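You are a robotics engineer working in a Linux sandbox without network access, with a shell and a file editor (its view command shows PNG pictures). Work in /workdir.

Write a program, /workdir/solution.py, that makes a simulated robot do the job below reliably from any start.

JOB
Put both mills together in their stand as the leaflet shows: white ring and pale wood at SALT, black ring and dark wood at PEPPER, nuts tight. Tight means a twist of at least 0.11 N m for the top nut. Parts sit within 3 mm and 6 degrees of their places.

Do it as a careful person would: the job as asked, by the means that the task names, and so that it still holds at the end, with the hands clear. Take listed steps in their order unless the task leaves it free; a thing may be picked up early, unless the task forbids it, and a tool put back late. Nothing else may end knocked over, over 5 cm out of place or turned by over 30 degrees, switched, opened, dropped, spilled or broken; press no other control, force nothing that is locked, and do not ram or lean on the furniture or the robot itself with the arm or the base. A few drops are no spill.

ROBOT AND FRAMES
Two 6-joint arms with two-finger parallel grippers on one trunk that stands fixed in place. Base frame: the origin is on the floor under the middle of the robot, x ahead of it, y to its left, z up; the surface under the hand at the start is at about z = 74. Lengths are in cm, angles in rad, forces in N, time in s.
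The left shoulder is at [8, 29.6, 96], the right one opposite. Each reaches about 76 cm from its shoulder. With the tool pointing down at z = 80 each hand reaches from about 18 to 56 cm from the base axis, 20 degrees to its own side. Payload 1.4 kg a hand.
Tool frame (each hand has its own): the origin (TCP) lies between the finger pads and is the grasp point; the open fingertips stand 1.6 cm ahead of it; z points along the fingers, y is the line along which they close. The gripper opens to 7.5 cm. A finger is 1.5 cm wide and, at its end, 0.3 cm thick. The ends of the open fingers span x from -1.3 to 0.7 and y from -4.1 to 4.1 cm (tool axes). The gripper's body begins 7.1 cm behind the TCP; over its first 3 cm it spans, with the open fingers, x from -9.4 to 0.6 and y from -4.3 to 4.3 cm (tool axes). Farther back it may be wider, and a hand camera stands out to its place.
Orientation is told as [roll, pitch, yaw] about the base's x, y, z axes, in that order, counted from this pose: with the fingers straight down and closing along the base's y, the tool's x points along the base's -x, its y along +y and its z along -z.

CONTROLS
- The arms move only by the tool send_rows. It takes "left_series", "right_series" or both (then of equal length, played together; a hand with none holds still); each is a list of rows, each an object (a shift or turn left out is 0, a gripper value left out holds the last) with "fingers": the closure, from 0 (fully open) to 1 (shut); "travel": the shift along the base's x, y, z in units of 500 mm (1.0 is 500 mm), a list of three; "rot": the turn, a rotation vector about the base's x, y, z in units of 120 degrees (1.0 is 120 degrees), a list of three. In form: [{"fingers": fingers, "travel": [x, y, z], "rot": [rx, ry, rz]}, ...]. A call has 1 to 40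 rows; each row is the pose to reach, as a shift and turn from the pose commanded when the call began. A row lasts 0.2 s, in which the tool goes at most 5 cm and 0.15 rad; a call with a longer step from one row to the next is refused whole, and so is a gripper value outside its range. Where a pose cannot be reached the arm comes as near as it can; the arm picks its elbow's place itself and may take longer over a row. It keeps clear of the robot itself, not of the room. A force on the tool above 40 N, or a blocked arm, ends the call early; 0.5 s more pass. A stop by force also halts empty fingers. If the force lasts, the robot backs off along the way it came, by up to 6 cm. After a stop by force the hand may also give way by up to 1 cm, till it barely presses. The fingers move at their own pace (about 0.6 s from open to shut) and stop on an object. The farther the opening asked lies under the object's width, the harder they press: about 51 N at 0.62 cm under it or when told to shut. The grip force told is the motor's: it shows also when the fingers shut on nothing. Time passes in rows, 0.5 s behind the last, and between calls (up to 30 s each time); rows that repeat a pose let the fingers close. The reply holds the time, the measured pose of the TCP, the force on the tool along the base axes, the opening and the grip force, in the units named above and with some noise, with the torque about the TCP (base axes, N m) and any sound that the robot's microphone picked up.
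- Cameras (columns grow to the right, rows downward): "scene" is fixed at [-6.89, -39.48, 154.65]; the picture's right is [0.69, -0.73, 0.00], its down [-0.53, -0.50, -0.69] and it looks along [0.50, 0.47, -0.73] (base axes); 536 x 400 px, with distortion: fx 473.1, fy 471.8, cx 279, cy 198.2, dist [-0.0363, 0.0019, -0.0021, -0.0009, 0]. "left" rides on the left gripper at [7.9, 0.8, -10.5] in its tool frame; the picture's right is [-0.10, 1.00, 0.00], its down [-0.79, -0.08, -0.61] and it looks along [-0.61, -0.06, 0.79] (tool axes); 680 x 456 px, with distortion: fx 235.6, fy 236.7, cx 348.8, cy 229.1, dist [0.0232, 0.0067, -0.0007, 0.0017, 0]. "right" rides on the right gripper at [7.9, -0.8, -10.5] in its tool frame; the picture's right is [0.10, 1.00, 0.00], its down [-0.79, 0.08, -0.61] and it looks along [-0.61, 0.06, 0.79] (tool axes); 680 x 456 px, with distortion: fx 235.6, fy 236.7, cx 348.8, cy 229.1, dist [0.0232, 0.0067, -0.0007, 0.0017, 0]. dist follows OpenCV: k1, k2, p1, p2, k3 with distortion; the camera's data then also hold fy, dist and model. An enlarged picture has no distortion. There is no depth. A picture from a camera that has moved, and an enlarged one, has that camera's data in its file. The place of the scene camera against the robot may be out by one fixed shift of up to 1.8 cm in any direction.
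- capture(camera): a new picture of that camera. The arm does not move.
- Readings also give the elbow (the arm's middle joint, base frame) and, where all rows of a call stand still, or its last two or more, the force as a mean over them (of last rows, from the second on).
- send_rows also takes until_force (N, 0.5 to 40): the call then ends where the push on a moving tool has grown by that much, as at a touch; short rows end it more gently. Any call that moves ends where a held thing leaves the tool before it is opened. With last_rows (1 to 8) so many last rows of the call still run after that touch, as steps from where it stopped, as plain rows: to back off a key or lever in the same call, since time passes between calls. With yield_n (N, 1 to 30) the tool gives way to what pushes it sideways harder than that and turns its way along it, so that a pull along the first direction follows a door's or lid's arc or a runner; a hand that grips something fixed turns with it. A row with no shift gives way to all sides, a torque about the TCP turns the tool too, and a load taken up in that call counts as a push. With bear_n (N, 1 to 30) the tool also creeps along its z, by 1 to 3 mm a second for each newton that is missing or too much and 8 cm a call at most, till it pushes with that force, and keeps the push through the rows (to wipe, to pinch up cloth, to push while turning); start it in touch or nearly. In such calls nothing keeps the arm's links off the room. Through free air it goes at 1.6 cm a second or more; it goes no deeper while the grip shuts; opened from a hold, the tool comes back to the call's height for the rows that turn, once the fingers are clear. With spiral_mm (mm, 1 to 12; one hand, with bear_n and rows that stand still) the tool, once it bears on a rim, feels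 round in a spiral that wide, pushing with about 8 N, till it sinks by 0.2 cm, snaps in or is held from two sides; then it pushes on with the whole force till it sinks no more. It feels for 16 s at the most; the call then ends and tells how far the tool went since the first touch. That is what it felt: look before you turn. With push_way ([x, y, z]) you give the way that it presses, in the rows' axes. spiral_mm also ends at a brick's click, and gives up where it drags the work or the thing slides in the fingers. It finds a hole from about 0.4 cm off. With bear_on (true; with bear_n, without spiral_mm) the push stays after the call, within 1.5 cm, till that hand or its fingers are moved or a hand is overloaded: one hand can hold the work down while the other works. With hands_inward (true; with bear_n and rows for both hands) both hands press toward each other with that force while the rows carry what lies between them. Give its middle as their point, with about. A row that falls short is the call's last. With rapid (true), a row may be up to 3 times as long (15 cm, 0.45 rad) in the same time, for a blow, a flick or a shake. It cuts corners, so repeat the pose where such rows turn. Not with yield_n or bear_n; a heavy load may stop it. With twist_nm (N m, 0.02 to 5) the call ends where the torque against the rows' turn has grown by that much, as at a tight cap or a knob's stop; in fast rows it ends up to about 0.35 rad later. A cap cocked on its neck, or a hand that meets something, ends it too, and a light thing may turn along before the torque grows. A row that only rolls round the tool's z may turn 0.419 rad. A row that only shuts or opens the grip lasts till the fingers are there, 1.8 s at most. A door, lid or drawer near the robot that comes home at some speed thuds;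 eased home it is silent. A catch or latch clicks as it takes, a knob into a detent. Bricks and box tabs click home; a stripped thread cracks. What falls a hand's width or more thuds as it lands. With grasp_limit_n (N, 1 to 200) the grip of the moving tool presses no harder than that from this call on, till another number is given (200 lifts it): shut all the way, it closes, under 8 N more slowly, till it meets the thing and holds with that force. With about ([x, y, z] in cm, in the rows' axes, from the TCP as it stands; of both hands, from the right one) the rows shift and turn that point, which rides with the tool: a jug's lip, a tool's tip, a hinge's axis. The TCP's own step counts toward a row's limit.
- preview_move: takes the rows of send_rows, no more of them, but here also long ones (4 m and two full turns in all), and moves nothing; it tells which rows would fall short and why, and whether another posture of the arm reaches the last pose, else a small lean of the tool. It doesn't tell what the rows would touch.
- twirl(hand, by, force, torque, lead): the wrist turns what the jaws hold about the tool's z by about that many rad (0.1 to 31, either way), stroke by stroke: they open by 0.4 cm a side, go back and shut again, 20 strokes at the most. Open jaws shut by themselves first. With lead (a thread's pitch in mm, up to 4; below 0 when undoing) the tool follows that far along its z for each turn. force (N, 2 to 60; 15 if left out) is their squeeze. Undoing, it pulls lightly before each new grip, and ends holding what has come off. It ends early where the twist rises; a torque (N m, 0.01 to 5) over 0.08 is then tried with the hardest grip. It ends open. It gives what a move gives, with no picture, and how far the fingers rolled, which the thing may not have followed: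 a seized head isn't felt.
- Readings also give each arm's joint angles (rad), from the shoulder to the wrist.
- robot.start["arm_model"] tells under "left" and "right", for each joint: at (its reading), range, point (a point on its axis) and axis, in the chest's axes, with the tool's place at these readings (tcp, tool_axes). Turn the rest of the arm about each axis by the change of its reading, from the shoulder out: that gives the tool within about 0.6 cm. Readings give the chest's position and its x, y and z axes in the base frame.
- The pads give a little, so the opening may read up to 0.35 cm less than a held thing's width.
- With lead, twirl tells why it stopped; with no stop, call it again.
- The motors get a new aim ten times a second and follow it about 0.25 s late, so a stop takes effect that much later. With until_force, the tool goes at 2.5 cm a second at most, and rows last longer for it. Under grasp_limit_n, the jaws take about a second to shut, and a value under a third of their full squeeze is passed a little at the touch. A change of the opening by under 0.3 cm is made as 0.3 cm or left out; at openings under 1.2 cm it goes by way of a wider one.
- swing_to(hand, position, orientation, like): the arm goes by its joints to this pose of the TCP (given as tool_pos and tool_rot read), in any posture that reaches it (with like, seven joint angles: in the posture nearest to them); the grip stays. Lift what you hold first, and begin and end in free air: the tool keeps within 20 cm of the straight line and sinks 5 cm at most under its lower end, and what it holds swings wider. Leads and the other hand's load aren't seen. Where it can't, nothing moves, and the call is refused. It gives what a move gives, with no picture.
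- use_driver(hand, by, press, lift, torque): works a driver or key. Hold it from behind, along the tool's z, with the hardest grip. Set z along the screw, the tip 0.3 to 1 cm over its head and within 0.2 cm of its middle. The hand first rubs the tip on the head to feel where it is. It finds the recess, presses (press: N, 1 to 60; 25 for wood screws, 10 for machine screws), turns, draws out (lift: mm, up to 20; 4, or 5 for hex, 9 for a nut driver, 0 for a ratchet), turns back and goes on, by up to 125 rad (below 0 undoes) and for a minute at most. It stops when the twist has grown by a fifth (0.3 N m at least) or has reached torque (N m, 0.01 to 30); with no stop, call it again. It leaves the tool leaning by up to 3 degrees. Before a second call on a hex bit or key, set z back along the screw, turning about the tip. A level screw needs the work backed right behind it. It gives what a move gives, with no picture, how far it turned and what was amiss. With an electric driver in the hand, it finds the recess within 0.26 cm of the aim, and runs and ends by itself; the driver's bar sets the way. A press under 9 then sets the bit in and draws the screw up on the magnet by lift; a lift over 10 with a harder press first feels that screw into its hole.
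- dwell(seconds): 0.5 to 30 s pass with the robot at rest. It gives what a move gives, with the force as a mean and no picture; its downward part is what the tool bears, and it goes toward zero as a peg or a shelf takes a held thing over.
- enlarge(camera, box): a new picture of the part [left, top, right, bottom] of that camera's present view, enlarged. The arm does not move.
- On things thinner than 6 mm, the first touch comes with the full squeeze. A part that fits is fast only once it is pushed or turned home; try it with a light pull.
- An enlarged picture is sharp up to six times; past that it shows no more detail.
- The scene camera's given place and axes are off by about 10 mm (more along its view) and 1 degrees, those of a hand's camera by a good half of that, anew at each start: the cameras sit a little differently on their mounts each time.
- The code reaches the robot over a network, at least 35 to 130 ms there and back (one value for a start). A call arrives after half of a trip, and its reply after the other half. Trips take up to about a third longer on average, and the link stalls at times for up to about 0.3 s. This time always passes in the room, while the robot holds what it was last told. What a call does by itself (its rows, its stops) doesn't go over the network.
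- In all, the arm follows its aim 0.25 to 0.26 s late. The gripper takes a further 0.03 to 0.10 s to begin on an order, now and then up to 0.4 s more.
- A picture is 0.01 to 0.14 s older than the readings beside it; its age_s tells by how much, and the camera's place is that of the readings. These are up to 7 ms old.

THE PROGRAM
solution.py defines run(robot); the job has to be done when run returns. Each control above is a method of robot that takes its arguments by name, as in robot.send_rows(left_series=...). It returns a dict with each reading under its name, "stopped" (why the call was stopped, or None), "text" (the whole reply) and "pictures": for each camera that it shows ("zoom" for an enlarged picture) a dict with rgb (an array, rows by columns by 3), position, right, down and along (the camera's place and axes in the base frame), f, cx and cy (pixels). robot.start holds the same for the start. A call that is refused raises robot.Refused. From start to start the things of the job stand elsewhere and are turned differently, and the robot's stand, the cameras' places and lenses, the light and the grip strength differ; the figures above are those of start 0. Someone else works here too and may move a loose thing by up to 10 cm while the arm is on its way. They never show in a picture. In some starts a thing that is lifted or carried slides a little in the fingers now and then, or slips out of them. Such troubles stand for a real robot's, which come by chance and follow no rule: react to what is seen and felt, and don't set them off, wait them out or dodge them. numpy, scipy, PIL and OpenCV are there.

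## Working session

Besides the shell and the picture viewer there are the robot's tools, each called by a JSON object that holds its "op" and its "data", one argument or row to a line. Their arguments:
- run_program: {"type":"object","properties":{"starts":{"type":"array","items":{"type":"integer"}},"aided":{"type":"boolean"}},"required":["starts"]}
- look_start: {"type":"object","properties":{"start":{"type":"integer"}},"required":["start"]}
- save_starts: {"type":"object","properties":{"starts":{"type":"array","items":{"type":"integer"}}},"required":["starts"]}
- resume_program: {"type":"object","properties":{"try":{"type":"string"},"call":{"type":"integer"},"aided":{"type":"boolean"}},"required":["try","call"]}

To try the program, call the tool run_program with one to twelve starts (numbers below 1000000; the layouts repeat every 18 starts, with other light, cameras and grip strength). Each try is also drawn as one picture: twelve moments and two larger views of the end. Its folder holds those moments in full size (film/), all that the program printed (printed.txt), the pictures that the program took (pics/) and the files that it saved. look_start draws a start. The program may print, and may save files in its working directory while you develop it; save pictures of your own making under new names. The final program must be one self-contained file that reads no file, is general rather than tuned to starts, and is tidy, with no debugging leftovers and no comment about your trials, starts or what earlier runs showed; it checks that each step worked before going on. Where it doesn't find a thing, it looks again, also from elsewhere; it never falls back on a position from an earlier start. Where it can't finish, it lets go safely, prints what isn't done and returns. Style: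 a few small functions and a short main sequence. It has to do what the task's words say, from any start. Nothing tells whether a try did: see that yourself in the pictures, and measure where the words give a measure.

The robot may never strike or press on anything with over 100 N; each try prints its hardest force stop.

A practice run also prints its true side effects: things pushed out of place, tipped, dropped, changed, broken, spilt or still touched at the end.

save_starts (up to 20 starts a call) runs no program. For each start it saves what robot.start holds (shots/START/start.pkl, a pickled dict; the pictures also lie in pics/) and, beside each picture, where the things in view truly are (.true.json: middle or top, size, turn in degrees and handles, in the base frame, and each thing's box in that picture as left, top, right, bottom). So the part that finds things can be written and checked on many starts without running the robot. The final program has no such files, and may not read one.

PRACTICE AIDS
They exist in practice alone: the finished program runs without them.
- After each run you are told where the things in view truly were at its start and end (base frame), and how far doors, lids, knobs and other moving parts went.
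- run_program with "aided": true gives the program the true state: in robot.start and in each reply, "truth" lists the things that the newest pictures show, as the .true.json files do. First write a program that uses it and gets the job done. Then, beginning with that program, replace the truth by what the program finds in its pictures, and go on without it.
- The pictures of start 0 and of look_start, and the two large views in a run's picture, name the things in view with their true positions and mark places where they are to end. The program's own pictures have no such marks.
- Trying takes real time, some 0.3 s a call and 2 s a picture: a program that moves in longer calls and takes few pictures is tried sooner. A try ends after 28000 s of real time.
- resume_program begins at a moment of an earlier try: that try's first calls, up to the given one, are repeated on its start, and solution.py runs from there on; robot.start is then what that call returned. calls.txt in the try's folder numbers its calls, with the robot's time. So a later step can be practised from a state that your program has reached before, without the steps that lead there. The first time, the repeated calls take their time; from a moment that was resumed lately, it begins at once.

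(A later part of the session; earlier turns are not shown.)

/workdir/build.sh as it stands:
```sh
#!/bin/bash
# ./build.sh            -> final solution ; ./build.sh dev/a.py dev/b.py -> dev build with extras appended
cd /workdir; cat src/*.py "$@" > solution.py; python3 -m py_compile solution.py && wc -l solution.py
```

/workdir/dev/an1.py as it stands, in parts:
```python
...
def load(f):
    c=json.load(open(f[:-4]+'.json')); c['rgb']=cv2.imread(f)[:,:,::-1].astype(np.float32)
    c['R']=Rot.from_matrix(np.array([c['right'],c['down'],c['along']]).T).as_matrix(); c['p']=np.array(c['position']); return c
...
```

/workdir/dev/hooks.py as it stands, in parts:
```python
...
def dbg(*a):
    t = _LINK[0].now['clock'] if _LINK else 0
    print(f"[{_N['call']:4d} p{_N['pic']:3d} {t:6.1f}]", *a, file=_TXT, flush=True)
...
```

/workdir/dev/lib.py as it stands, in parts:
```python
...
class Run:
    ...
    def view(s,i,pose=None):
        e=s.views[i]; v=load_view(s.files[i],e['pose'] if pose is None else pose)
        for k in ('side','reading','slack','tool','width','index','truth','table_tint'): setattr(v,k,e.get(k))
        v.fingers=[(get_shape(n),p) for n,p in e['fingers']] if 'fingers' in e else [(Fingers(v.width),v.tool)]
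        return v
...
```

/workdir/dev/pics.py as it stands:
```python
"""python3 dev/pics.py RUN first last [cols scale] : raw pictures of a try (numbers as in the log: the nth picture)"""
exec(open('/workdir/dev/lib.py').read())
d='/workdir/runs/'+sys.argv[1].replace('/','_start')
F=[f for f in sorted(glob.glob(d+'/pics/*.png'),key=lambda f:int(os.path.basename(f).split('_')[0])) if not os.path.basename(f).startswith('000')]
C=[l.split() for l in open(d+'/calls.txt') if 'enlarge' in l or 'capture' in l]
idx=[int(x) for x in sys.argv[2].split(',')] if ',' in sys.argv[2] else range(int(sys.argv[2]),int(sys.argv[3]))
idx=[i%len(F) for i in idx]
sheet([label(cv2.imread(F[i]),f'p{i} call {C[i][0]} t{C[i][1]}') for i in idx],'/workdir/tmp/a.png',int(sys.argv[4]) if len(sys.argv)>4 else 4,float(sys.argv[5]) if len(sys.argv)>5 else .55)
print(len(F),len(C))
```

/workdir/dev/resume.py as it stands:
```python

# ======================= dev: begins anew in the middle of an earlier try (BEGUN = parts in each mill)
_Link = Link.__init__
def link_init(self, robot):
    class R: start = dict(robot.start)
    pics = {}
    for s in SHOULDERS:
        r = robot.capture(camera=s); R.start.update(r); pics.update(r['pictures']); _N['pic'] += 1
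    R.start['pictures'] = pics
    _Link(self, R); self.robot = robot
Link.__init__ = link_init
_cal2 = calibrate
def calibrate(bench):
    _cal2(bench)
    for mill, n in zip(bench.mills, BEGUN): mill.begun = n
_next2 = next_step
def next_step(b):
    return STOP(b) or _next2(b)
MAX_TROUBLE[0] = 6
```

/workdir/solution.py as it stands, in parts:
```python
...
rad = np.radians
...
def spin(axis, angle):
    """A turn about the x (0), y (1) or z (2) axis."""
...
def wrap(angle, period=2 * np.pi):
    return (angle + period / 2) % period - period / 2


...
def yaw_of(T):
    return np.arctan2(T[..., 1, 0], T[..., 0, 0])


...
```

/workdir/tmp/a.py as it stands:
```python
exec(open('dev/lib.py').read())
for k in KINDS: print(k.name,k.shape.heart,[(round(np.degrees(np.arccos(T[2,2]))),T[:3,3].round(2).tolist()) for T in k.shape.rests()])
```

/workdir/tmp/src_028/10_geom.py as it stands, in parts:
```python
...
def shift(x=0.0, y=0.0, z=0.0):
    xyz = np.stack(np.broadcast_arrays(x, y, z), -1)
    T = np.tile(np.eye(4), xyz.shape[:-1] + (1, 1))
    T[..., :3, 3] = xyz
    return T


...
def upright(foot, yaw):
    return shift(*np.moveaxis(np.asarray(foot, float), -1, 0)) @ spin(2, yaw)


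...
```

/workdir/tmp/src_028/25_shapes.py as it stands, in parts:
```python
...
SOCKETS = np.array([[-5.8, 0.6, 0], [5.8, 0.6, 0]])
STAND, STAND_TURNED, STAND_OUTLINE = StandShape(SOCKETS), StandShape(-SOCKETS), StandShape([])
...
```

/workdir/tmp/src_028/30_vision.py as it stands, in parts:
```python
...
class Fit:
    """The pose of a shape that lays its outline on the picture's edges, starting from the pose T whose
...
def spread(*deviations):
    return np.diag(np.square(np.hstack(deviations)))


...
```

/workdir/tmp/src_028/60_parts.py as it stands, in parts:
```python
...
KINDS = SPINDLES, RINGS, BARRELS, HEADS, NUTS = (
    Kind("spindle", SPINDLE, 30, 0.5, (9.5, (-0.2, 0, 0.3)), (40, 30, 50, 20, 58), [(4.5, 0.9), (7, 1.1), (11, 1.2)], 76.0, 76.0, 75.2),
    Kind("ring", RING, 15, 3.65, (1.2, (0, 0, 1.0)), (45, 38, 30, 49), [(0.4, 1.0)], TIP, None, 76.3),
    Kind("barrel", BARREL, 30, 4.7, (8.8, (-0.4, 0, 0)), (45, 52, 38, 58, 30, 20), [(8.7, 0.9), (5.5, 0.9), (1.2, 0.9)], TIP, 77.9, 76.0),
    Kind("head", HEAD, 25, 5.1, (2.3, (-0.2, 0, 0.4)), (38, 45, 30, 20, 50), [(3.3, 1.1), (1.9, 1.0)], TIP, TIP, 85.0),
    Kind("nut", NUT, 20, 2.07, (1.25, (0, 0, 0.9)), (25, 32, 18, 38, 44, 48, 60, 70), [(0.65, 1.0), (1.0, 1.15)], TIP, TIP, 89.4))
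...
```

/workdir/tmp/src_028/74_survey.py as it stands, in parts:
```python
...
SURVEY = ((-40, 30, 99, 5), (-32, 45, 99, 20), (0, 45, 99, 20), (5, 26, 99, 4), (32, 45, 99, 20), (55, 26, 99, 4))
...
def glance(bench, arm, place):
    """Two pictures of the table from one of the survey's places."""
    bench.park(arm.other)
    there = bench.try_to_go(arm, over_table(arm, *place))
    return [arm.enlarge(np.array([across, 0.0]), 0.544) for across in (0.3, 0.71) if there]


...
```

```bash
cd /workdir && cat dev/lib.py | head -80; grep -n "left the tool" -r runs/028_start123/calls.txt | head; tail -5 runs/028_start123/calls.txt; python3 dev/pics.py 028/123 424 458 6 .4
```

```text
import glob,json,pickle,sys,os,time
for f in sorted(glob.glob('/workdir/src/*.py')): exec(compile(open(f).read(),f,'exec'))
np.set_printoptions(precision=2, suppress=True, linewidth=220)
class _A: table_tint=None; width=0; pose=shift(0,0,-100)
NOARM=_A(); NOARM.other=NOARM
def load_pic(f):
    c=json.load(open(f[:-4]+'.json')); c['rgb']=cv2.imread(f)[:,:,::-1]; return c
def load_view(f,pose=None):
    c=load_pic(f); return View(c,camera_pose(c) if pose is None else pose,NOARM)
def draw(view,items,z=1):
    im=cv2.resize(view.rgb.astype(np.uint8)[:,:,::-1].copy(),None,fx=z,fy=z,interpolation=cv2.INTER_CUBIC)
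    for shape,T,col,*h in items:
        tr=Trace(view,shape,T,h[0] if h else ())
        for u,v in tr.pixels: cv2.circle(im,(int(((u+.5)*z-.5)*16),int(((v+.5)*z-.5)*16)),14,col,-1,cv2.LINE_AA,4)
    return im
def label(im,t):
    for k,l in enumerate(t.split('\n')):
        cv2.putText(im,l,(4,16+18*k),0,0.55,(0,0,0),3,cv2.LINE_AA); cv2.putText(im,l,(4,16+18*k),0,0.55,(0,255,255),1,cv2.LINE_AA)
    return im
def sheet(ims,out,cols=3,scale=1.0):
    ims=[cv2.resize(i,None,fx=scale,fy=scale,interpolation=cv2.INTER_AREA) if scale!=1 else i for i in ims]
    h=max(i.shape[0] for i in ims); w=max(i.shape[1] for i in ims); rows=-(-len(ims)//cols)
    S=np.zeros((rows*h,cols*w,3),np.uint8)
    for k,i in enumerate(ims): S[k//cols*h:k//cols*h+i.shape[0],k%cols*w:k%cols*w+i.shape[1]]=i
    cv2.imwrite(out,S)
from scipy.spatial import cKDTree
def measured_edges(view,shape,T,width=2.0,hiders=()):
    tr=Trace(view,shape,T,hiders); where,st=tr.peaks(view,int(3*width+2))
    w=st*np.exp(-0.5*(where/width)**2); j=w.argmax(1); i=np.arange(len(j)); k=w[i,j]>0.25
    return (tr.pixels+where[i,j][:,None]*tr.normals)[k],tr.normals[k]
def edge_res(view,shape,T,px,nn):
    eye=carry(inv(T),view.eye[None])[0]; sc=view.f/norm(eye-shape.middle)
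    P,Tg,_=shape.edges(eye,1.5/sc); W=carry(T,P); u=view.project(W); a=unit(view.project(W+1e-3*Tg@T[:3,:3].T)-u); n=a[:,::-1]*[1,-1]
    f=lambda u,n:np.c_[u,4*(n[:,0]**2-n[:,1]**2),8*n[:,0]*n[:,1]]
    j=cKDTree(f(u,n)).query(f(px,nn))[1]; sg=np.sign((n[j]*nn).sum(1))
    return ((px-u[j])*n[j]).sum(1)*sg,sc
def fit_shape(make,x0,sd,obs,rounds=4,widths=(3,2,1.5,1.2)):
    """obs: list of [view,T,cov,hiders]; Schur-complement Gauss-Newton"""
    x=np.array(x0,float); x0=x.copy(); sd=np.array(sd,float)*np.ones(len(x)); T0=[o[1].copy() for o in obs]
    for w in widths:
        E=[measured_edges(o[0],make(x),o[1],w,o[3]) for o in obs]
        for it in range(2):
            H=np.diag(1/sd**2); g=-(x-x0)/sd**2; back=[]; allr=[]
            shapes=[make(x+np.eye(len(x))[k]*0.004) for k in range(len(x))]; sh=make(x)
            for o,(px,nn),t0 in zip(obs,E,T0):
                v,T,cov=o[:3]
                if len(px)<10: back.append(None); continue
                r,sc=edge_res(v,sh,T,px,nn); allr.append(r)
                A=np.stack([(edge_res(v,s,T,px,nn)[0]-r)/0.004 for s in shapes],-1); A=np.clip(A,-3*sc,3*sc)
                B=np.stack([(edge_res(v,sh,T@from_twist(d*5e-4),px,nn)[0]-r)/5e-4 for d in np.eye(6)],-1)
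                wt=1/(1+(r/(w/2))**2)/0.7**2
                Hb=(B.T*wt)@B+inv(cov); gb=-(B.T*wt)@r-inv(cov)@to_twist(inv(t0)@T); C=(A.T*wt)@B
                H+=(A.T*wt)@A-C@inv(Hb)@C.T; g+=-(A.T*wt)@r-C@inv(Hb)@gb; back.append((Hb,gb,C))
            dx=np.linalg.solve(H,g); x+=dx
            for o,b in zip(obs,back):
                if b: o[1]=o[1]@from_twist(np.linalg.solve(b[0],b[1]-b[2].T@dx))
        print('w',w,'med',np.median(abs(np.concatenate(allr))).round(3),np.round(x,3).tolist())
    print('sd',np.sqrt(np.diag(inv(H))).round(3).tolist())
    return x
class Run:
    def __init__(s,d):
        s.d=d if d.startswith('/') else '/workdir/runs/'+d; s.log=pickle.load(open(s.d+'/log.pkl','rb'))
        s.files=[f for f in sorted(glob.glob(s.d+'/pics/*.png'),key=lambda f:int(os.path.basename(f).split('_')[0])) if not os.path.basename(f).startswith('000')]
        s.views={e['index']:e for e in s.log if e['kind']=='view'}; s.fits=[e for e in s.log if e['kind']=='fit']
    def view(s,i,pose=None):
        e=s.views[i]; v=load_view(s.files[i],e['pose'] if pose is None else pose)
        for k in ('side','reading','slack','tool','width','index','truth','table_tint'): setattr(v,k,e.get(k))
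        v.fingers=[(get_shape(n),p) for n,p in e['fingers']] if 'fingers' in e else [(Fingers(v.width),v.tool)]
        return v
    def show(s,e,z=1,extra=()):
        v=s.view(e['index'],e['cam']); h=[(get_shape(n),p) for n,p in e['hiders']]; sh=get_shape(e['shape'])
        return label(draw(v,[(sh,e['T'],(255,200,0),h),(sh,e['pose'],(0,0,255),h),*extra],z),f"{s.d[-12:]} p{e['index']} {e['shape']} q{e['quality']:.2f} v{e['visible']:.2f}")
def get_shape(n): return Fingers(n[1]) if isinstance(n,tuple) else SPINDLE.foot if n=='FOOT' else globals()[n]
def survey_views(s):
    r=Run(f'008_start{s}'); cal=[e for e in r.log if e['kind']=='cal'][-1]; out=[]
    for i,e in r.views.items():
        if e.get('tag')=='survey':
            err=cal['x'][3:].reshape(2,-1)[int(e['side']=='right')]
            tool=true_pose(e['side'],e['reading'],err,e['slack']); v=r.view(i,tool@cal['mounts'][e['side']][0]); v.tool=tool; v.raw=e['pose']; v.fingers=[(Fingers(v.width),tool)]; out.append(v)
    for side in SHOULDERS:
1100 2202.5 s send_rows
1101 2210.3 s send_rows
1102 2210.4 s enlarge
1103 2220.8 s send_rows
1104 2227.4 s send_rows
458 458
```

View /workdir/tmp/a.png

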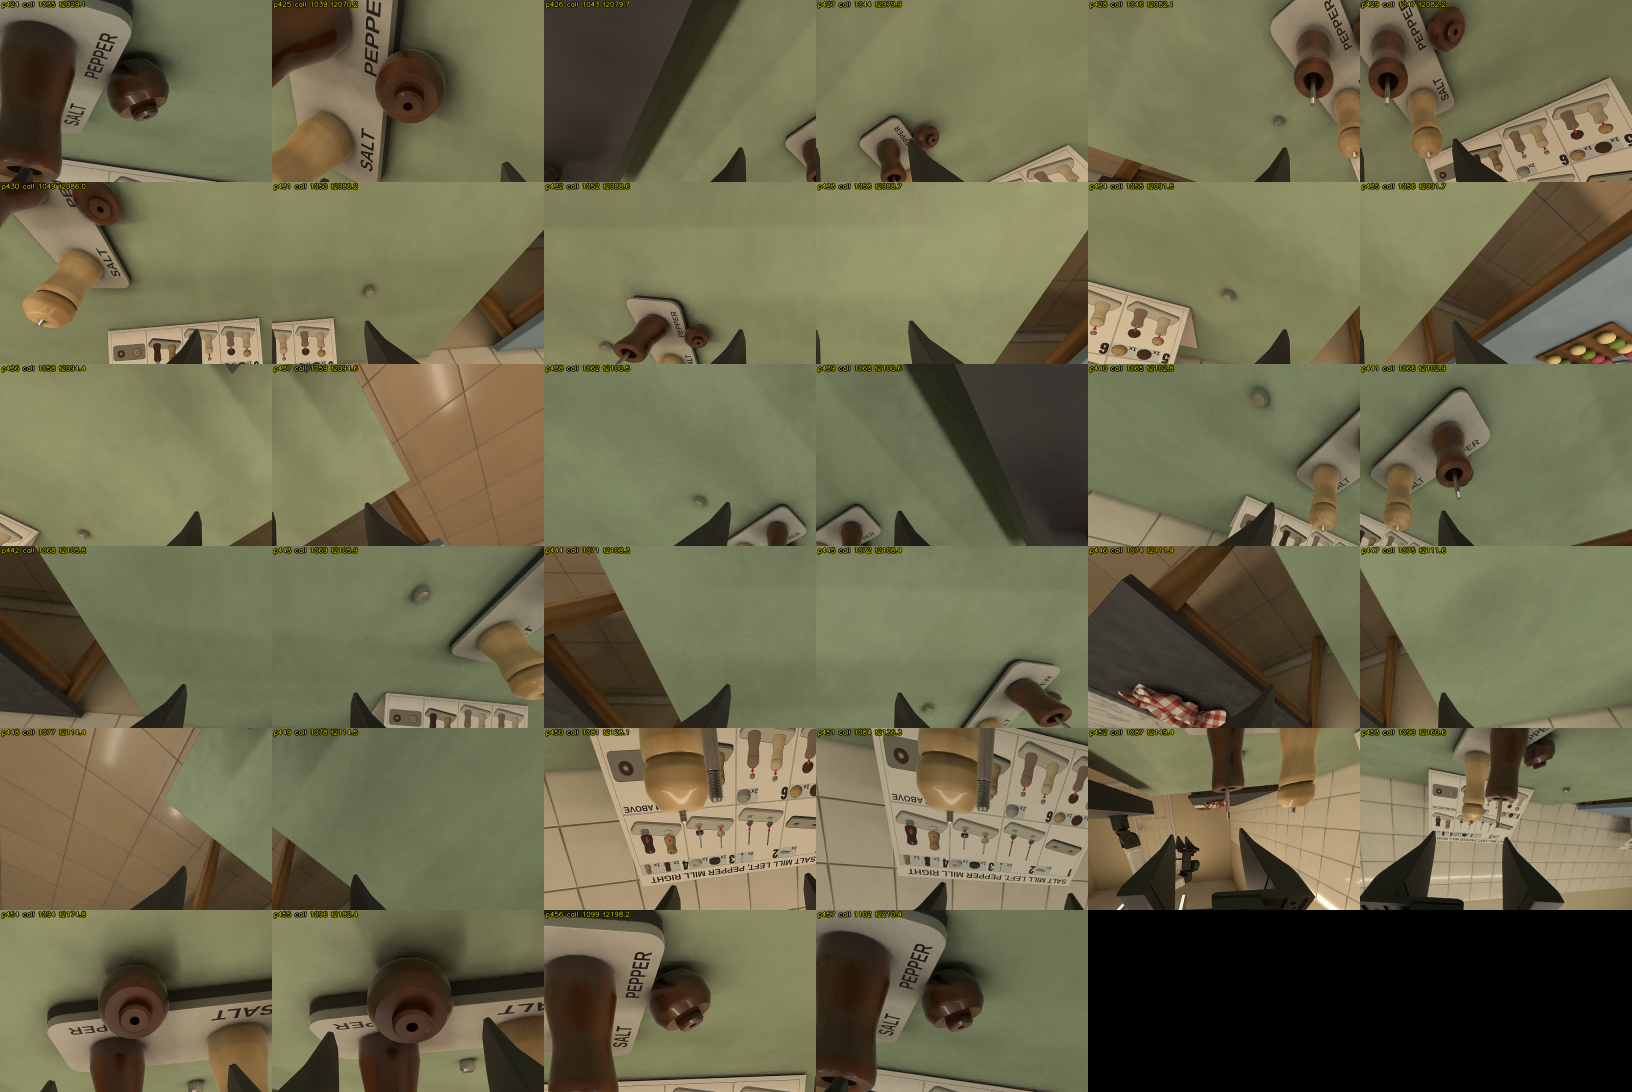

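```bash
cd /workdir && awk '$2>880 && $2<1010' runs/028_start123/calls.txt | tr '\n' ';' | head -c 3000; echo; cat runs/028_start123/calls.txt | head -3; ls runs/028_start123 runs/028_start123/film; python3 - <<'E'
import json
print([ (t['name'],t['centre'],t.get('yaw')) for t in json.load(open('/workdir/shots/15/pics/000_scene.true.json'))['things']])
E
```

```text
555 880.9 s send_rows;556 882.4 s send_rows;557 883.8 s send_rows;558 885.2 s send_rows;559 886.3 s send_rows;560 887.1 s send_rows;561 888.4 s send_rows;562 890.0 s send_rows;563 890.1 s enlarge;564 890.3 s enlarge;565 897.9 s send_rows;566 899.0 s send_rows;567 901.6 s send_rows;568 901.8 s enlarge;569 903.8 s send_rows;570 903.9 s enlarge;571 905.2 s send_rows;572 905.3 s enlarge;573 906.7 s send_rows;574 906.8 s enlarge;575 908.0 s send_rows;576 910.4 s send_rows;577 912.0 s send_rows;578 912.2 s enlarge;579 914.4 s send_rows;580 916.5 s send_rows;581 920.1 s send_rows;582 924.0 s send_rows;583 924.1 s enlarge;584 924.4 s enlarge;585 926.5 s send_rows;586 926.6 s enlarge;587 926.8 s enlarge;588 929.4 s send_rows;589 929.5 s enlarge;590 929.7 s enlarge;591 931.9 s send_rows;592 932.1 s enlarge;593 932.2 s enlarge;594 934.9 s send_rows;595 935.0 s enlarge;596 935.1 s enlarge;597 937.8 s send_rows;598 937.9 s enlarge;599 938.0 s enlarge;600 939.7 s send_rows;601 943.8 s send_rows;602 943.9 s enlarge;603 944.0 s enlarge;604 946.1 s send_rows;605 946.2 s enlarge;606 946.4 s enlarge;607 949.0 s send_rows;608 949.2 s enlarge;609 949.3 s enlarge;610 951.6 s send_rows;611 951.7 s enlarge;612 951.8 s enlarge;613 954.7 s send_rows;614 954.8 s enlarge;615 955.0 s enlarge;616 957.6 s send_rows;617 957.8 s enlarge;618 957.9 s enlarge;619 960.3 s send_rows;620 966.9 s send_rows;621 967.0 s enlarge;622 973.9 s send_rows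;623 981.1 s send_rows;624 981.2 s enlarge;625 988.4 s send_rows;626 994.1 s send_rows;627 994.3 s enlarge;628 999.9 s send_rows;629 1005.3 s send_rows;630 1005.4 s enlarge;
1 0.1 s enlarge
2 1.6 s send_rows
3 1.8 s enlarge
runs/028_start123:
calls.txt
film
film.png
pics
printed.txt
solution.py

runs/028_start123/film:
00_0s.png
01_62s.png
02_124s.png
03_215s.png
04_339s.png
05_520s.png
06_799s.png
07_988s.png
08_1221s.png
09_1532s.png
10_1899s.png
11_2228s.png
[('mill stand', [50.4, 3.4, 75.0], 173.0), ('mill spindle', [52.6, 25.2, 81.6], -103.0), ('grinding ring', [42.9, -12.4, 74.8], 152.0), ('mill barrel', [66.9, 21.1, 78.9], -99.0), ('mill head', [64.1, -8.3, 76.2], 73.0), ('mill spindle', [42.1, -29.1, 81.6], -22.0), ('grinding ring', [29.7, 10.6, 74.8], 125.0), ('mill barrel', [71.5, -33.6, 78.9], -92.0), ('mill head', [49.8, 17.7, 76.2], -55.0), ('top nut', [67.7, 41.3, 74.9], 159.0), ('top nut', [52.0, -13.9, 74.9], -89.0)]
```

```bash
cd /workdir && cat src/40_calib.py src/50_plan.py
```

```text
# ---------------------------------------------------------------- calibration

def measure_mount(arm):
    """Finds how the camera sits on the hand from its pictures of the fingers, and the table's colour in it."""
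    arm.table_tint = np.median(tints(arm.enlarge(np.array([0.5, 0.25]), 0.4).rgb), axis=(0, 1))
    turn = adjoint(shift(*arm.mount[:3, 3]))
    cov = turn @ spread([0.55] * 3, [0.009] * 3) @ turn.T
    for width in (2.6, 6.0, 4.0):
        arm.open_to(width)
        view = arm.look(carry(arm.pose, np.array([[-0.3, 0, 0.6]]))[0], 0.67 * (width + 3.5))
        fit = Fit(view, Fingers(arm.width), arm.pose, cov)
        if fit.quality > 0.6:
            arm.mount = inv(fit.pose) @ view.pose
            cov = fit.cov + spread([0.02] * 3, [0.001] * 3)


def fit_stand(view, pose, cov):
    """Fits the stand both ways round; returns the better fit, and by how much the given way is the better one."""
    rough = Fit(view, STAND_OUTLINE, pose, cov, view.fingers).pose
    fits = [Fit(view, shape, rough, spread([0.2] * 3, [0.015] * 3), view.fingers) for shape in (STAND, STAND_TURNED)]
    return max(fits, key=lambda fit: fit.quality), fits[0].quality - fits[1].quality


class Calibration:
    """Works out the errors of both arms' readings, and where the stand is, from pictures of the stand. It also
    collects the table's colours beside it, and votes on whether the stand is the right way round."""
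    NOISE = spread([0.03] * 3, [0.0008] * 3)

    def __init__(self, arms, stand):
        self.arms, self.sights, self.votes, self.tints = arms, [], 0.0, {side: [] for side in SHOULDERS}
        self.mean = np.r_[stand[:2, 3], yaw_of(stand), ERROR_MEAN, ERROR_MEAN]
        self.deviation = np.r_[3.0, 3.0, 0.1, ERROR_SPREAD, ERROR_SPREAD]
        self.x, self.cov = self.mean.copy(), spread(self.deviation)

    def errors(self, x, side):
        return x[3:].reshape(2, -1)[int(side == "right")]

    def stand(self, x=None):
        x = self.x if x is None else x
        return shift(x[0], x[1], TABLE + STAND.HEIGHT) @ spin(2, x[2])

    def stand_from_tool(self, x, side, reading, slack):
        return inv(true_pose(side, reading, self.errors(x, side), slack)) @ self.stand(x)

    def observe(self, arm):
        """Takes one more picture of the stand into account; tells whether the stand was where it should be."""
        state, back = (arm.side, arm.reading, arm.slack), inv(self.stand()) @ arm.pose
        slope = jacobian(lambda x: to_twist(back @ self.stand_from_tool(x, *state)), self.x)
        noise = adjoint(back) @ self.NOISE @ adjoint(back).T
        doubt = slope @ self.cov @ slope.T + 9 * noise
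        view = arm.look(self.stand()[:3, 3], 19 + 3 * np.sqrt(np.trace(doubt[:3, :3])))
        fit, vote = fit_stand(view, self.stand(), doubt)
        if fit.quality < 0.72 or fit.visible < 0.6:
            return False
        self.votes += vote
        self.sights.append((*state, inv(fit.pose) @ arm.pose, inv(np.linalg.cholesky(fit.cov + noise))))
        self.solve()
        beside = view.project(carry(fit.pose, grid(np.arange(-15, 16.0), [-10, -9, 9, 10], [-STAND.HEIGHT])))
        self.tints[arm.side] += list(tints(sample(view.rgb, beside[None]))[0, view.shows(beside)])
        return True

    def solve(self):
        groups = [(side, *map(np.array, zip(*[s[1:] for s in self.sights if s[0] == side])))
                  for side in {s[0] for s in self.sights}]

        def misfit(z):
            x = self.mean + z * self.deviation
            rows = [np.einsum("nij,nj->ni", whiten, to_twist(seen @ self.stand_from_tool(x, side, reading, slack)))
                    for side, reading, slack, seen, whiten in groups]
            return np.r_[np.concatenate(rows).ravel(), z]

        result = least_squares(misfit, (self.x - self.mean) / self.deviation, loss="soft_l1", f_scale=2.5, max_nfev=6)
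        self.x = self.mean + result.x * self.deviation
        self.cov = inv(result.jac.T @ result.jac) * np.outer(self.deviation, self.deviation)
        for arm in self.arms:
            arm.errors = self.errors(self.x, arm.side)


def calibration_poses(arm, stand, count):
    """Poses high over the table that show the stand, in postures as different as can be."""
    heading = np.arctan2(*(stand - SHOULDERS[arm.side])[1::-1])
    turn, reach, z, aim, tilt, roll = np.random.default_rng(0).uniform(
        [-0.35, 25, 95, -1.0, -0.1, -0.2], [0.35, 58, 102, 1.0, 0.8, 0.2], (4000, 6)).T
    places = np.c_[SHOULDERS[arm.side][:2] + reach[:, None] * np.c_[np.cos(heading + turn), np.sin(heading + turn)], z]
    poses = hand_pose(places, heading + turn + aim, tilt) @ spin(2, roll)
    q, room = joint_room(arm, poses)
    x, y, depth = carry(inv(poses @ arm.mount), stand[None])[:, 0].T
    good = (room > 1) & (abs(x / depth) < 0.6) & (abs(y / depth + 0.48) < 0.2) & (depth > 0)
    good &= (poses @ arm.mount)[:, 2, 3] - stand[2] > 0.55 * depth
    poses, q = poses[good], q[good] * [2, 1, 1, 1, 1, 0.7]
    chosen = [norm(q - q.mean(0), axis=1).argmin()]
    while len(chosen) < count:
        chosen.append(norm(q[:, None] - q[chosen], axis=-1).min(1).argmax())
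    return poses[chosen]


# ---------------------------------------------------------------- keeping clear of things

def hand_balls(width):
    """Balls (x, y, z, radius in the tool's frame) that cover the fingers, the gripper's body and the camera."""
    fingers, balls = Fingers(width), []
    for z in (1.45, 0.4, -0.8, -2.0, -3.3, -4.6, -5.8):
        back, thickness = fingers.back(z), fingers.thickness(z)
        faces = fingers.half + np.array([0.15, thickness - 0.15] if thickness > 0.6 else [thickness / 2])
        balls.append(grid(np.linspace(0.47, back + 0.15, int(2 - back / 1.4)), np.r_[faces, -faces], [z], [0.15]))
    balls += [grid(np.linspace(-9, 0.2, 7), np.linspace(-4.2, 4.2, 7), [-6.7], [0.4]),
              grid(np.linspace(-8.2, -0.6, 3), np.linspace(-3.2, 3.2, 3), [-8.6], [1.6]),
              grid([-4.39], [0], [-12.5, -15.5, -18.5], [3.6]),
              grid([0.5, 2.5, 4.5, 6.5], [0], [-11.7], [1.1]),
              grid([8.6], [-0.8, 0.8], [-11.4], [1.6])]
    return np.vstack(balls)


def arm_balls(side, q):
    """Balls along the forearm and the wrist."""
    elbow, wrist, swivel = (frame[..., None, :3, 3] for frame in joint_frames(side, q)[2:5])
    centres = np.concatenate([elbow + (wrist - elbow) * np.linspace(0, 1, 6)[:, None], swivel], -2)
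    return np.concatenate([centres, np.full(centres.shape[:-1] + (1,), 4.5)], -1)


def placed_balls(poses, balls):
    centres = carry(poses, balls[:, :3])
    return np.concatenate([centres, np.broadcast_to(balls[:, 3:], centres.shape[:-1] + (1,))], -1)


def block(T, half):
    """A box about the pose T as planes (outward normal, distance)."""
    normals = np.vstack([T[:3, :3].T, -T[:3, :3].T])
    return np.c_[normals, normals @ T[:3, 3] + np.r_[half, half]]


BEAM = block(shift(4.75, 0, 81), (11.75, 45.5, 7))
TRUNK = [[-6, 0, 4, 200], [6, 30, 7, 102], [6, -30, 7, 102]]


class Obstacles:
    """Upright posts (x, y, radius, top), convex blocks, balls and the table."""

    def __init__(self, posts, blocks, balls):
        self.posts, self.blocks, self.balls = np.reshape(posts, (-1, 4)), blocks, np.reshape(balls, (-1, 4))

    def distance(self, balls, table=True):
        """The least gap for each set of balls. The table is known so well that it needs hardly any."""
        centres, radii = balls[..., :3].astype(np.float32), balls[..., 3]
        gap = np.full(radii.shape, np.inf)
        for x, y, radius, top in self.posts:
            beside, above = np.hypot(centres[..., 0] - x, centres[..., 1] - y) - radius, centres[..., 2] - top
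            gap = np.minimum(gap, np.where((beside > 0) & (above > 0), np.hypot(beside, above), np.maximum(beside, above)))
        for planes in self.blocks:
            gap = np.minimum(gap, (centres @ planes[:, :3].T - planes[:, 3]).max(-1))
        low, high = centres.reshape(-1, 3).min(0), centres.reshape(-1, 3).max(0)
        for ball in self.balls:
            if norm(np.clip(ball[:3], low, high) - ball[:3]) < ball[3] + 12:
                gap = np.minimum(gap, norm(centres - ball[:3], axis=-1) - ball[3])
        over_table = centres[..., 2] - radii - TABLE if table else np.inf
        return np.minimum(gap - radii, np.where(over_table > 0.15, over_table + 2.0, over_table)).min(-1)


def joint_room(arm, poses):
    """Joint angles for the poses, and how far these are from the arm's limits (about in cm; negative: beyond)."""
    q, stretch = joint_angles(arm.side, arm.as_read(poses))
    return q, np.minimum(stretch - 1.3, 15 * (np.minimum(q - JOINT_LOW, JOINT_HIGH - q).min(-1) - 0.04))


def clearance(arm, poses, balls, obstacles, q=None):
    q = joint_angles(arm.side, poses)[0] if q is None else q
    return obstacles.distance(np.concatenate([placed_balls(poses, balls), arm_balls(arm.side, q)], -2))


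def swing(arm, start, end, step=1.5):
    """Poses from start (left out) to end with the joints turning evenly."""
    q = arm.joints_for(np.array([start, end]))
    fine = q[0] + np.linspace(0, 1, 13)[:, None] * (q[1] - q[0])
    tools = joint_frames(arm.side, fine)[-1]
    legs = displacement(tools[:-1], tools[1:])
    count = int(12 * max(norm(legs[:, :3], axis=1).max() / step, norm(legs[:, 3:], axis=1).max() / (0.035 * step))) + 1
    q = q[0] + np.linspace(0, 1, count + 1)[1:, None] * (q[1] - q[0])
    return arm.pose_at(q)


def stopovers(arm, T):
    """The pose T and poses in reach above it and towards the shoulder."""
    back = unit((SHOULDERS[arm.side] - T[:3, 3]) * [1, 1, 0])
    heights = [T[2, 3] + 5] + [z for z in (92, 98, 104, 110) if z > T[2, 3] + 7]
    steps = np.array([np.r_[back * pull + UP * (z - T[2, 3]), 0, 0, 0] for z in heights for pull in (0, 5, 12, 22)])
    poses = displaced(T, steps)
    return [T, *poses[joint_room(arm, poses)[1] > 0]]


def find_way(arm, goal, balls, obstacles):
    """A clear way from the tool's pose to the goal as a list of corners, or None. The gap to the obstacles has to
    grow away from both ends, up to a margin that is as wide as can be had."""
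    start = arm.pose
    ends = np.array([start, goal])
    at_ends, known = clearance(arm, ends, balls, obstacles), {}
    outs, ins = stopovers(arm, start), stopovers(arm, goal)

    def is_clear(a, b, margin, slope):
        key = (a.tobytes(), b.tobytes())
        if key not in known:
            poses = swing(arm, a, b)
            known[key] = clearance(arm, poses, balls, obstacles), norm(poses[:, None, :3, 3] - ends[:, :3, 3], axis=-1)
        gaps, away = known[key]
        return np.all(gaps >= np.minimum(margin, (at_ends - 0.25 + slope * away).min(1)))

    ways = sorted(([start, a, b, goal] for a in outs for b in ins),
                  key=lambda way: norm(np.diff([T[:3, 3] for T in way], axis=0), axis=1).sum())
    for margin, slope in ((7.0, 0.3), (3.0, 0.1), (1.2, 0.1)):
        for way in ways:
            if all(is_clear(way[k], way[k + 1], margin, slope) for k in (0, 2, 1)):
                return [T for k, T in enumerate(way) if k == 0 or T is not way[k - 1]]
    return None


def travel(arm, goal, balls, obstacles):
    """Goes to the goal round the obstacles; tells whether it got there."""
    way = find_way(arm, goal, balls, obstacles)
    if way is None:
        return False
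    legs = [swing(arm, a, b, 3.0 if norm(a[:3, 3] - b[:3, 3]) > 12 else 2.0) for a, b in zip(way, way[1:])]
    return not arm.follow(np.concatenate([np.concatenate([leg, leg[-1:]]) for leg in legs]))
```

```bash
cd /workdir && python3 - <<'E'
C=[l.split() for l in open('/workdir/runs/028_start123/calls.txt') if 'enlarge' in l or 'capture' in l]
print([(i,c[0],c[1]) for i,c in enumerate(C) if 480<float(c[1])<1060])
E
```

```text
[(112, '323', '480.2'), (113, '324', '480.3'), (114, '361', '542.5'), (115, '362', '542.6'), (116, '364', '544.8'), (117, '365', '544.9'), (118, '367', '548.7'), (119, '368', '548.9'), (120, '370', '551.2'), (121, '371', '551.4'), (122, '373', '554.2'), (123, '374', '554.3'), (124, '376', '557.1'), (125, '377', '557.3'), (126, '380', '563.1'), (127, '381', '563.2'), (128, '383', '565.5'), (129, '384', '565.6'), (130, '386', '568.4'), (131, '387', '568.5'), (132, '389', '570.9'), (133, '390', '571.1'), (134, '392', '574.1'), (135, '393', '574.2'), (136, '395', '577.0'), (137, '396', '577.1'), (138, '399', '585.8'), (139, '402', '599.0'), (140, '405', '612.8'), (141, '408', '624.2'), (142, '411', '635.7'), (143, '414', '646.8'), (144, '417', '653.7'), (145, '419', '655.9'), (146, '421', '657.2'), (147, '423', '658.8'), (148, '427', '664.0'), (149, '430', '673.4'), (150, '433', '675.4'), (151, '434', '675.5'), (152, '476', '741.9'), (153, '477', '742.0'), (154, '479', '744.2'), (155, '480', '744.4'), (156, '482', '748.2'), (157, '483', '748.3'), (158, '485', '750.7'), (159, '486', '750.9'), (160, '488', '753.9'), (161, '489', '754.0'), (162, '491', '756.9'), (163, '492', '757.1'), (164, '495', '762.9'), (165, '496', '763.1'), (166, '498', '765.5'), (167, '499', '765.6'), (168, '501', '768.4'), (169, '502', '768.5'), (170, '504', '770.9'), (171, '505',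 '771.1'), (172, '507', '774.0'), (173, '508', '774.3'), (174, '510', '777.1'), (175, '511', '777.2'), (176, '514', '785.8'), (177, '517', '799.0'), (178, '520', '812.7'), (179, '523', '824.2'), (180, '526', '835.7'), (181, '529', '846.8'), (182, '532', '853.7'), (183, '534', '855.9'), (184, '536', '857.2'), (185, '538', '858.8'), (186, '543', '864.8'), (187, '546', '873.8'), (188, '549', '875.8'), (189, '550', '875.9'), (190, '563', '890.1'), (191, '564', '890.3'), (192, '568', '901.8'), (193, '570', '903.9'), (194, '572', '905.3'), (195, '574', '906.8'), (196, '578', '912.2'), (197, '583', '924.1'), (198, '584', '924.4'), (199, '586', '926.6'), (200, '587', '926.8'), (201, '589', '929.5'), (202, '590', '929.7'), (203, '592', '932.1'), (204, '593', '932.2'), (205, '595', '935.0'), (206, '596', '935.1'), (207, '598', '937.9'), (208, '599', '938.0'), (209, '602', '943.9'), (210, '603', '944.0'), (211, '605', '946.2'), (212, '606', '946.4'), (213, '608', '949.2'), (214, '609', '949.3'), (215, '611', '951.7'), (216, '612', '951.8'), (217, '614', '954.8'), (218, '615', '955.0'), (219, '617', '957.8'), (220, '618', '957.9'), (221, '621', '967.0'), (222, '624', '981.2'), (223, '627', '994.3'), (224, '630', '1005.4'), (225, '634', '1020.0'), (226, '636', '1026.8'), (227, '639', '1042.3'), (228, '642', '1054.0')]
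```

```bash
cd /workdir && python3 dev/pics.py 028/123 106,107,108,109,110,111,112,113,138,139,142,143,147,148,149,150,151,176,180,181,186,187,188,189,190,191,196,225,226,227 6 .4
```

```text
Traceback (most recent call last):
  File "/workdir/dev/pics.py", line 8, in <module>
    sheet([label(cv2.imread(F[i]),f'p{i} call {C[i][0]} t{C[i][1]}') for i in idx],'/workdir/tmp/a.png',int(sys.argv[4]) if len(sys.argv)>4 else 4,float(sys.argv[5]) if len(sys.argv)>5 else .55)
                                                                                                        ~~~^^^^^^^^^^^^^
ValueError: invalid literal for int() with base 10: '.4'
```

View /workdir/tmp/a.png

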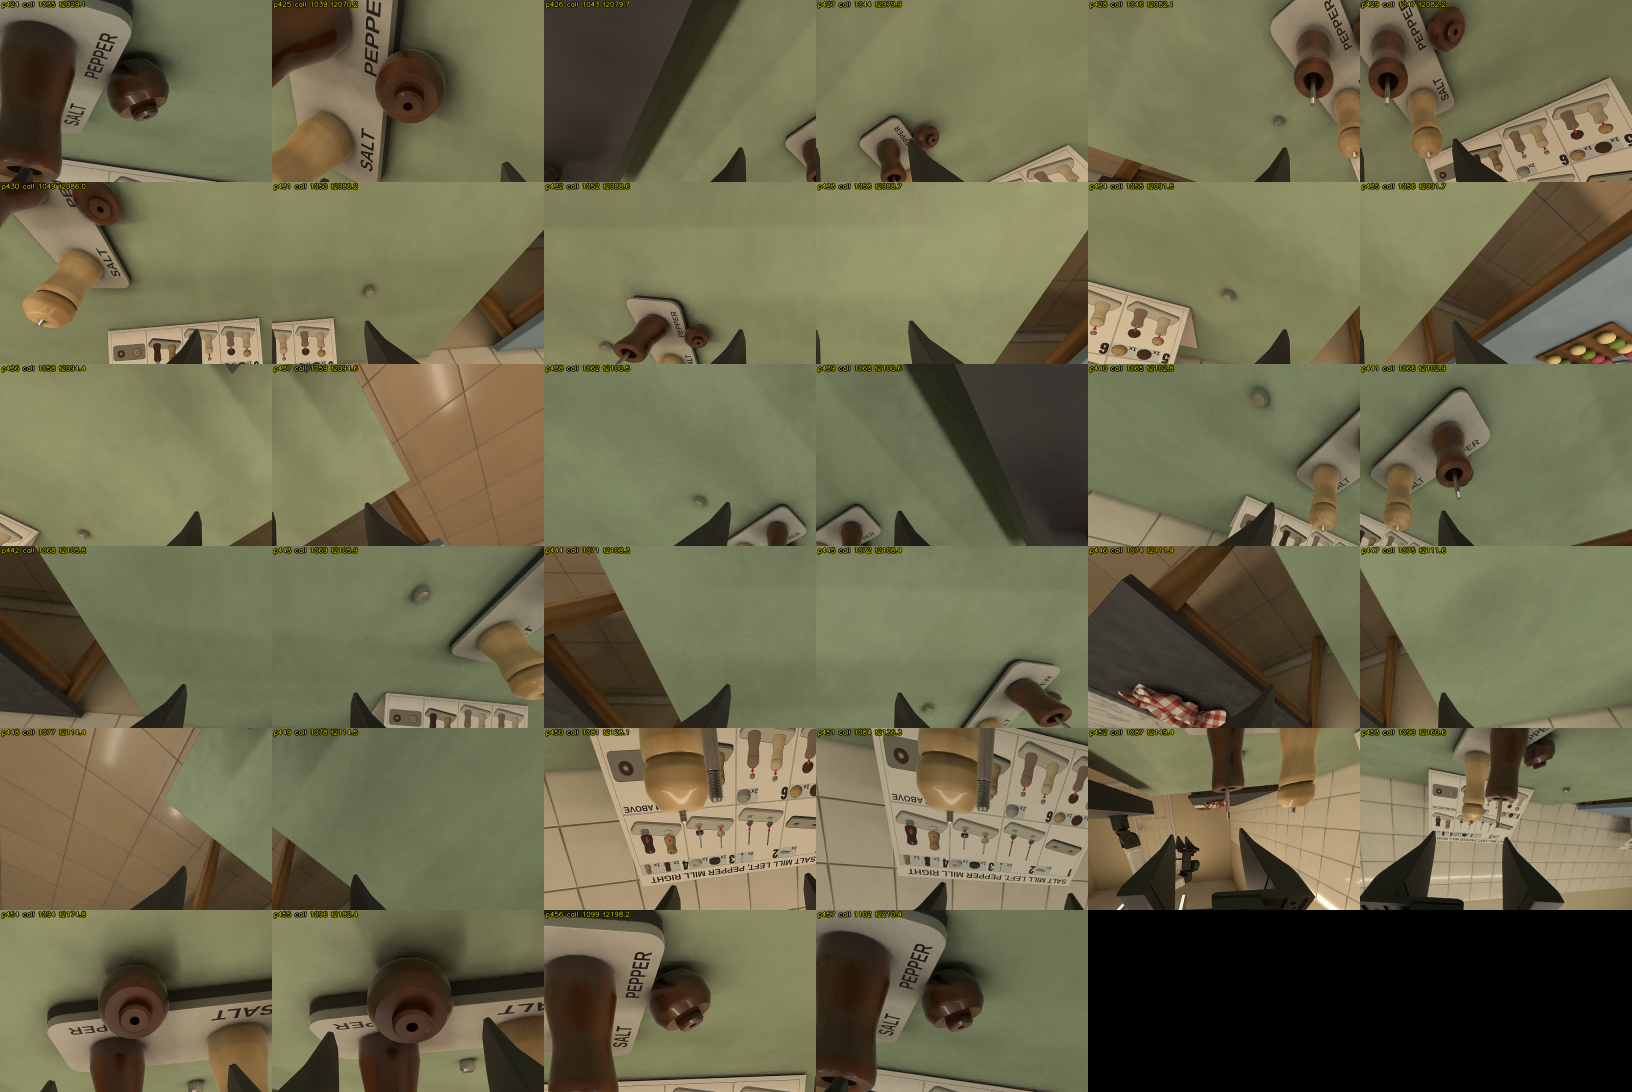

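```bash
cd /workdir && python3 dev/pics.py 028/123 110,111,112,113,138,139,142,143,148,149,150,151,176,180,186,187,188,189,190,191,196,225,226,227 0 6 .4
```

```text
458 458
```

View /workdir/tmp/a.png

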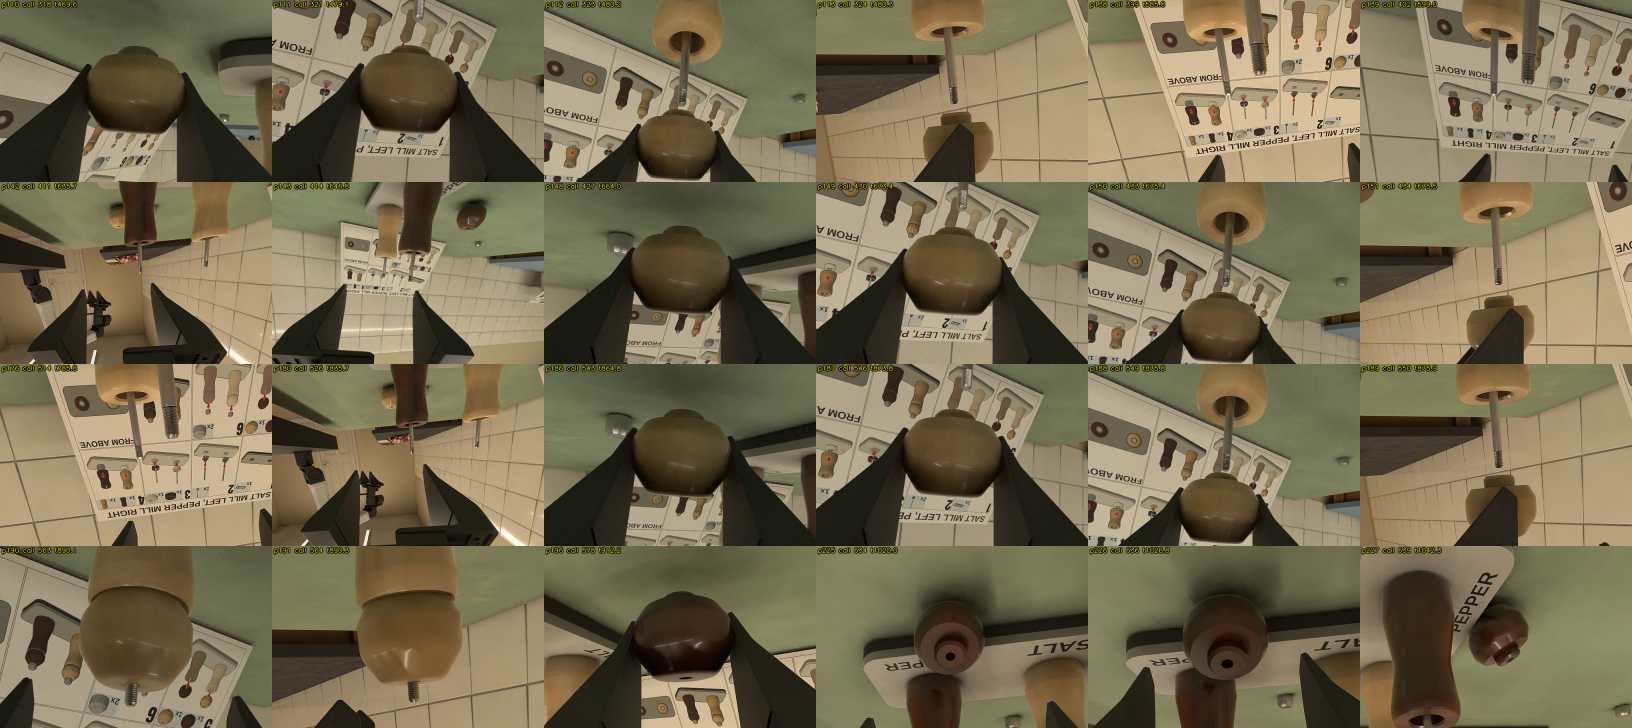

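```bash
cd /workdir && cat > tmp/plan.py <<'E'

BEGUN = (4, 3)
def STOP(b):
    if b.stand is not None and abs(wrap(yaw_of(b.stand) - rad(173))) > 1.5: b.stand = b.stand @ spin(2, np.pi); dbg('flipped')
    return HEADS in b.mills[1].parts
E
sed -i 's/MAX_TROUBLE\[0\] = 6/MAX_TROUBLE[0] = globals().get("TROUBLES", 6)/' dev/resume.py; echo "TROUBLES = 1" >> tmp/plan.py
./build.sh dev/hooks.py tmp/plan.py dev/resume.py; tail -3 solution.py
```

```text
2330 solution.py
def next_step(b):
    return STOP(b) or _next2(b)
MAX_TROUBLE[0] = globals().get("TROUBLES", 6)
```

{"op": "resume_program", "data": {
  "try": "028_start123",
  "call": 581,
  "aided": true
}}

```text
start 123: the program ran to its end; ended at 1098 s after 123 calls; force stops 0; side effects: none; picture: runs/029_start123/film.png
truly, at the start (base frame, cm): mill stand middle [50.4, 3.4, 75.0], turned 173.0 degrees; mill spindle middle [52.6, 25.2, 81.6], turned -103.0 degrees; grinding ring middle [42.9, -12.4, 74.8], turned 152.0 degrees; mill barrel middle [66.9, 21.1, 78.9], turned -99.0 degrees; mill head middle [64.1, -8.3, 76.2], turned 73.0 degrees; mill spindle middle [42.1, -29.1, 81.6], turned -22.0 degrees; grinding ring middle [29.7, 10.6, 74.8], turned 125.0 degrees; mill barrel middle [71.5, -33.6, 78.9], turned -92.0 degrees; mill head middle [49.8, 17.7, 76.2], turned -55.0 degrees; top nut middle [67.7, 41.3, 74.9], turned 159.0 degrees; top nut middle [52.0, -13.9, 74.9], turned -89.0 degrees
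truly, at the end (base frame, cm): mill stand middle [50.4, 3.4, 75.0], turned 173.0 degrees; mill barrel middle [56.2, 2.3, 80.9], turned -141.0 degrees; mill head middle [56.2, 2.2, 87.2], turned 46.0 degrees; mill spindle middle [44.6, 3.5, 82.8], turned 84.0 degrees; mill barrel middle [44.8, 3.5, 80.9], turned -41.0 degrees; mill head middle [48.1, 11.4, 76.7], turned 32.0 degrees; top nut middle [67.7, 41.3, 74.9], turned 159.0 degrees; top nut middle [52.0, -13.9, 74.9], turned -89.0 degrees
Looking again: the stand was not found.
The salt mill lacks: spindle, ring, barrel, head, nut, tightening.
The pepper mill lacks: spindle, ring, barrel, head, nut, tightening.
```

```bash
cd /workdir && cat >> dev/resume.py <<'E'
def find_stand(bench):
    arm = bench.arms[0]
    glance(bench, arm, SURVEY[1])
    return arm, upright(np.r_[STAND_AT[:2], 76.0], rad(STAND_AT[2]))
def fit_stand(view, pose, cov):
    hid = view.fingers + [(k.shape, pose @ shift(*(s + [0, 0, k.seat - 76]))) for s, n in zip(SOCKETS, BEGUN) for k in KINDS[:n]]
    rough = Fit(view, STAND_OUTLINE, pose, cov, hid).pose
    hid = view.fingers + [(k.shape, rough @ shift(*(s + [0, 0, k.seat - 76]))) for s, n in zip(SOCKETS, BEGUN) for k in KINDS[:n]]
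    fit = Fit(view, STAND_OUTLINE, rough, spread([0.3] * 3, [0.02] * 3), hid)
    fit.visible = min(1, fit.visible + 0.25); fit.quality += 0.04
    return fit, 1.0
E
cat > tmp/plan.py <<'E'

BEGUN = (4, 3); STAND_AT = (50.4, 3.4, 173); TROUBLES = 1
def STOP(b): return HEADS in b.mills[1].parts
E
./build.sh dev/hooks.py tmp/plan.py dev/resume.py
```

```text
2338 solution.py
```

{"op": "resume_program", "data": {
  "try": "028_start123",
  "call": 581,
  "aided": true
}}

```text
start 123: the program ran to its end; ended at 1391 s after 186 calls; force stops 0; side effects: none; picture: runs/030_start123/film.png
truly, at the start (base frame, cm): mill stand middle [50.4, 3.4, 75.0], turned 173.0 degrees; mill spindle middle [52.6, 25.2, 81.6], turned -103.0 degrees; grinding ring middle [42.9, -12.4, 74.8], turned 152.0 degrees; mill barrel middle [66.9, 21.1, 78.9], turned -99.0 degrees; mill head middle [64.1, -8.3, 76.2], turned 73.0 degrees; mill spindle middle [42.1, -29.1, 81.6], turned -22.0 degrees; grinding ring middle [29.7, 10.6, 74.8], turned 125.0 degrees; mill barrel middle [71.5, -33.6, 78.9], turned -92.0 degrees; mill head middle [49.8, 17.7, 76.2], turned -55.0 degrees; top nut middle [67.7, 41.3, 74.9], turned 159.0 degrees; top nut middle [52.0, -13.9, 74.9], turned -89.0 degrees
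truly, at the end (base frame, cm): mill stand middle [50.4, 3.4, 75.0], turned 173.0 degrees; mill barrel middle [56.2, 2.3, 80.9], turned -141.0 degrees; mill head middle [56.2, 2.2, 87.2], turned 46.0 degrees; mill spindle middle [44.6, 3.5, 82.8], turned 84.0 degrees; mill barrel middle [44.8, 3.5, 80.9], turned -41.0 degrees; mill head middle [48.1, 11.4, 76.7], turned 32.0 degrees; top nut middle [67.7, 41.3, 74.9], turned 159.0 degrees; top nut middle [52.0, -13.9, 74.9], turned -89.0 degrees
Looking again: the head is not where it was.
The salt mill lacks: nut, tightening.
The pepper mill lacks: head, nut, tightening.
```

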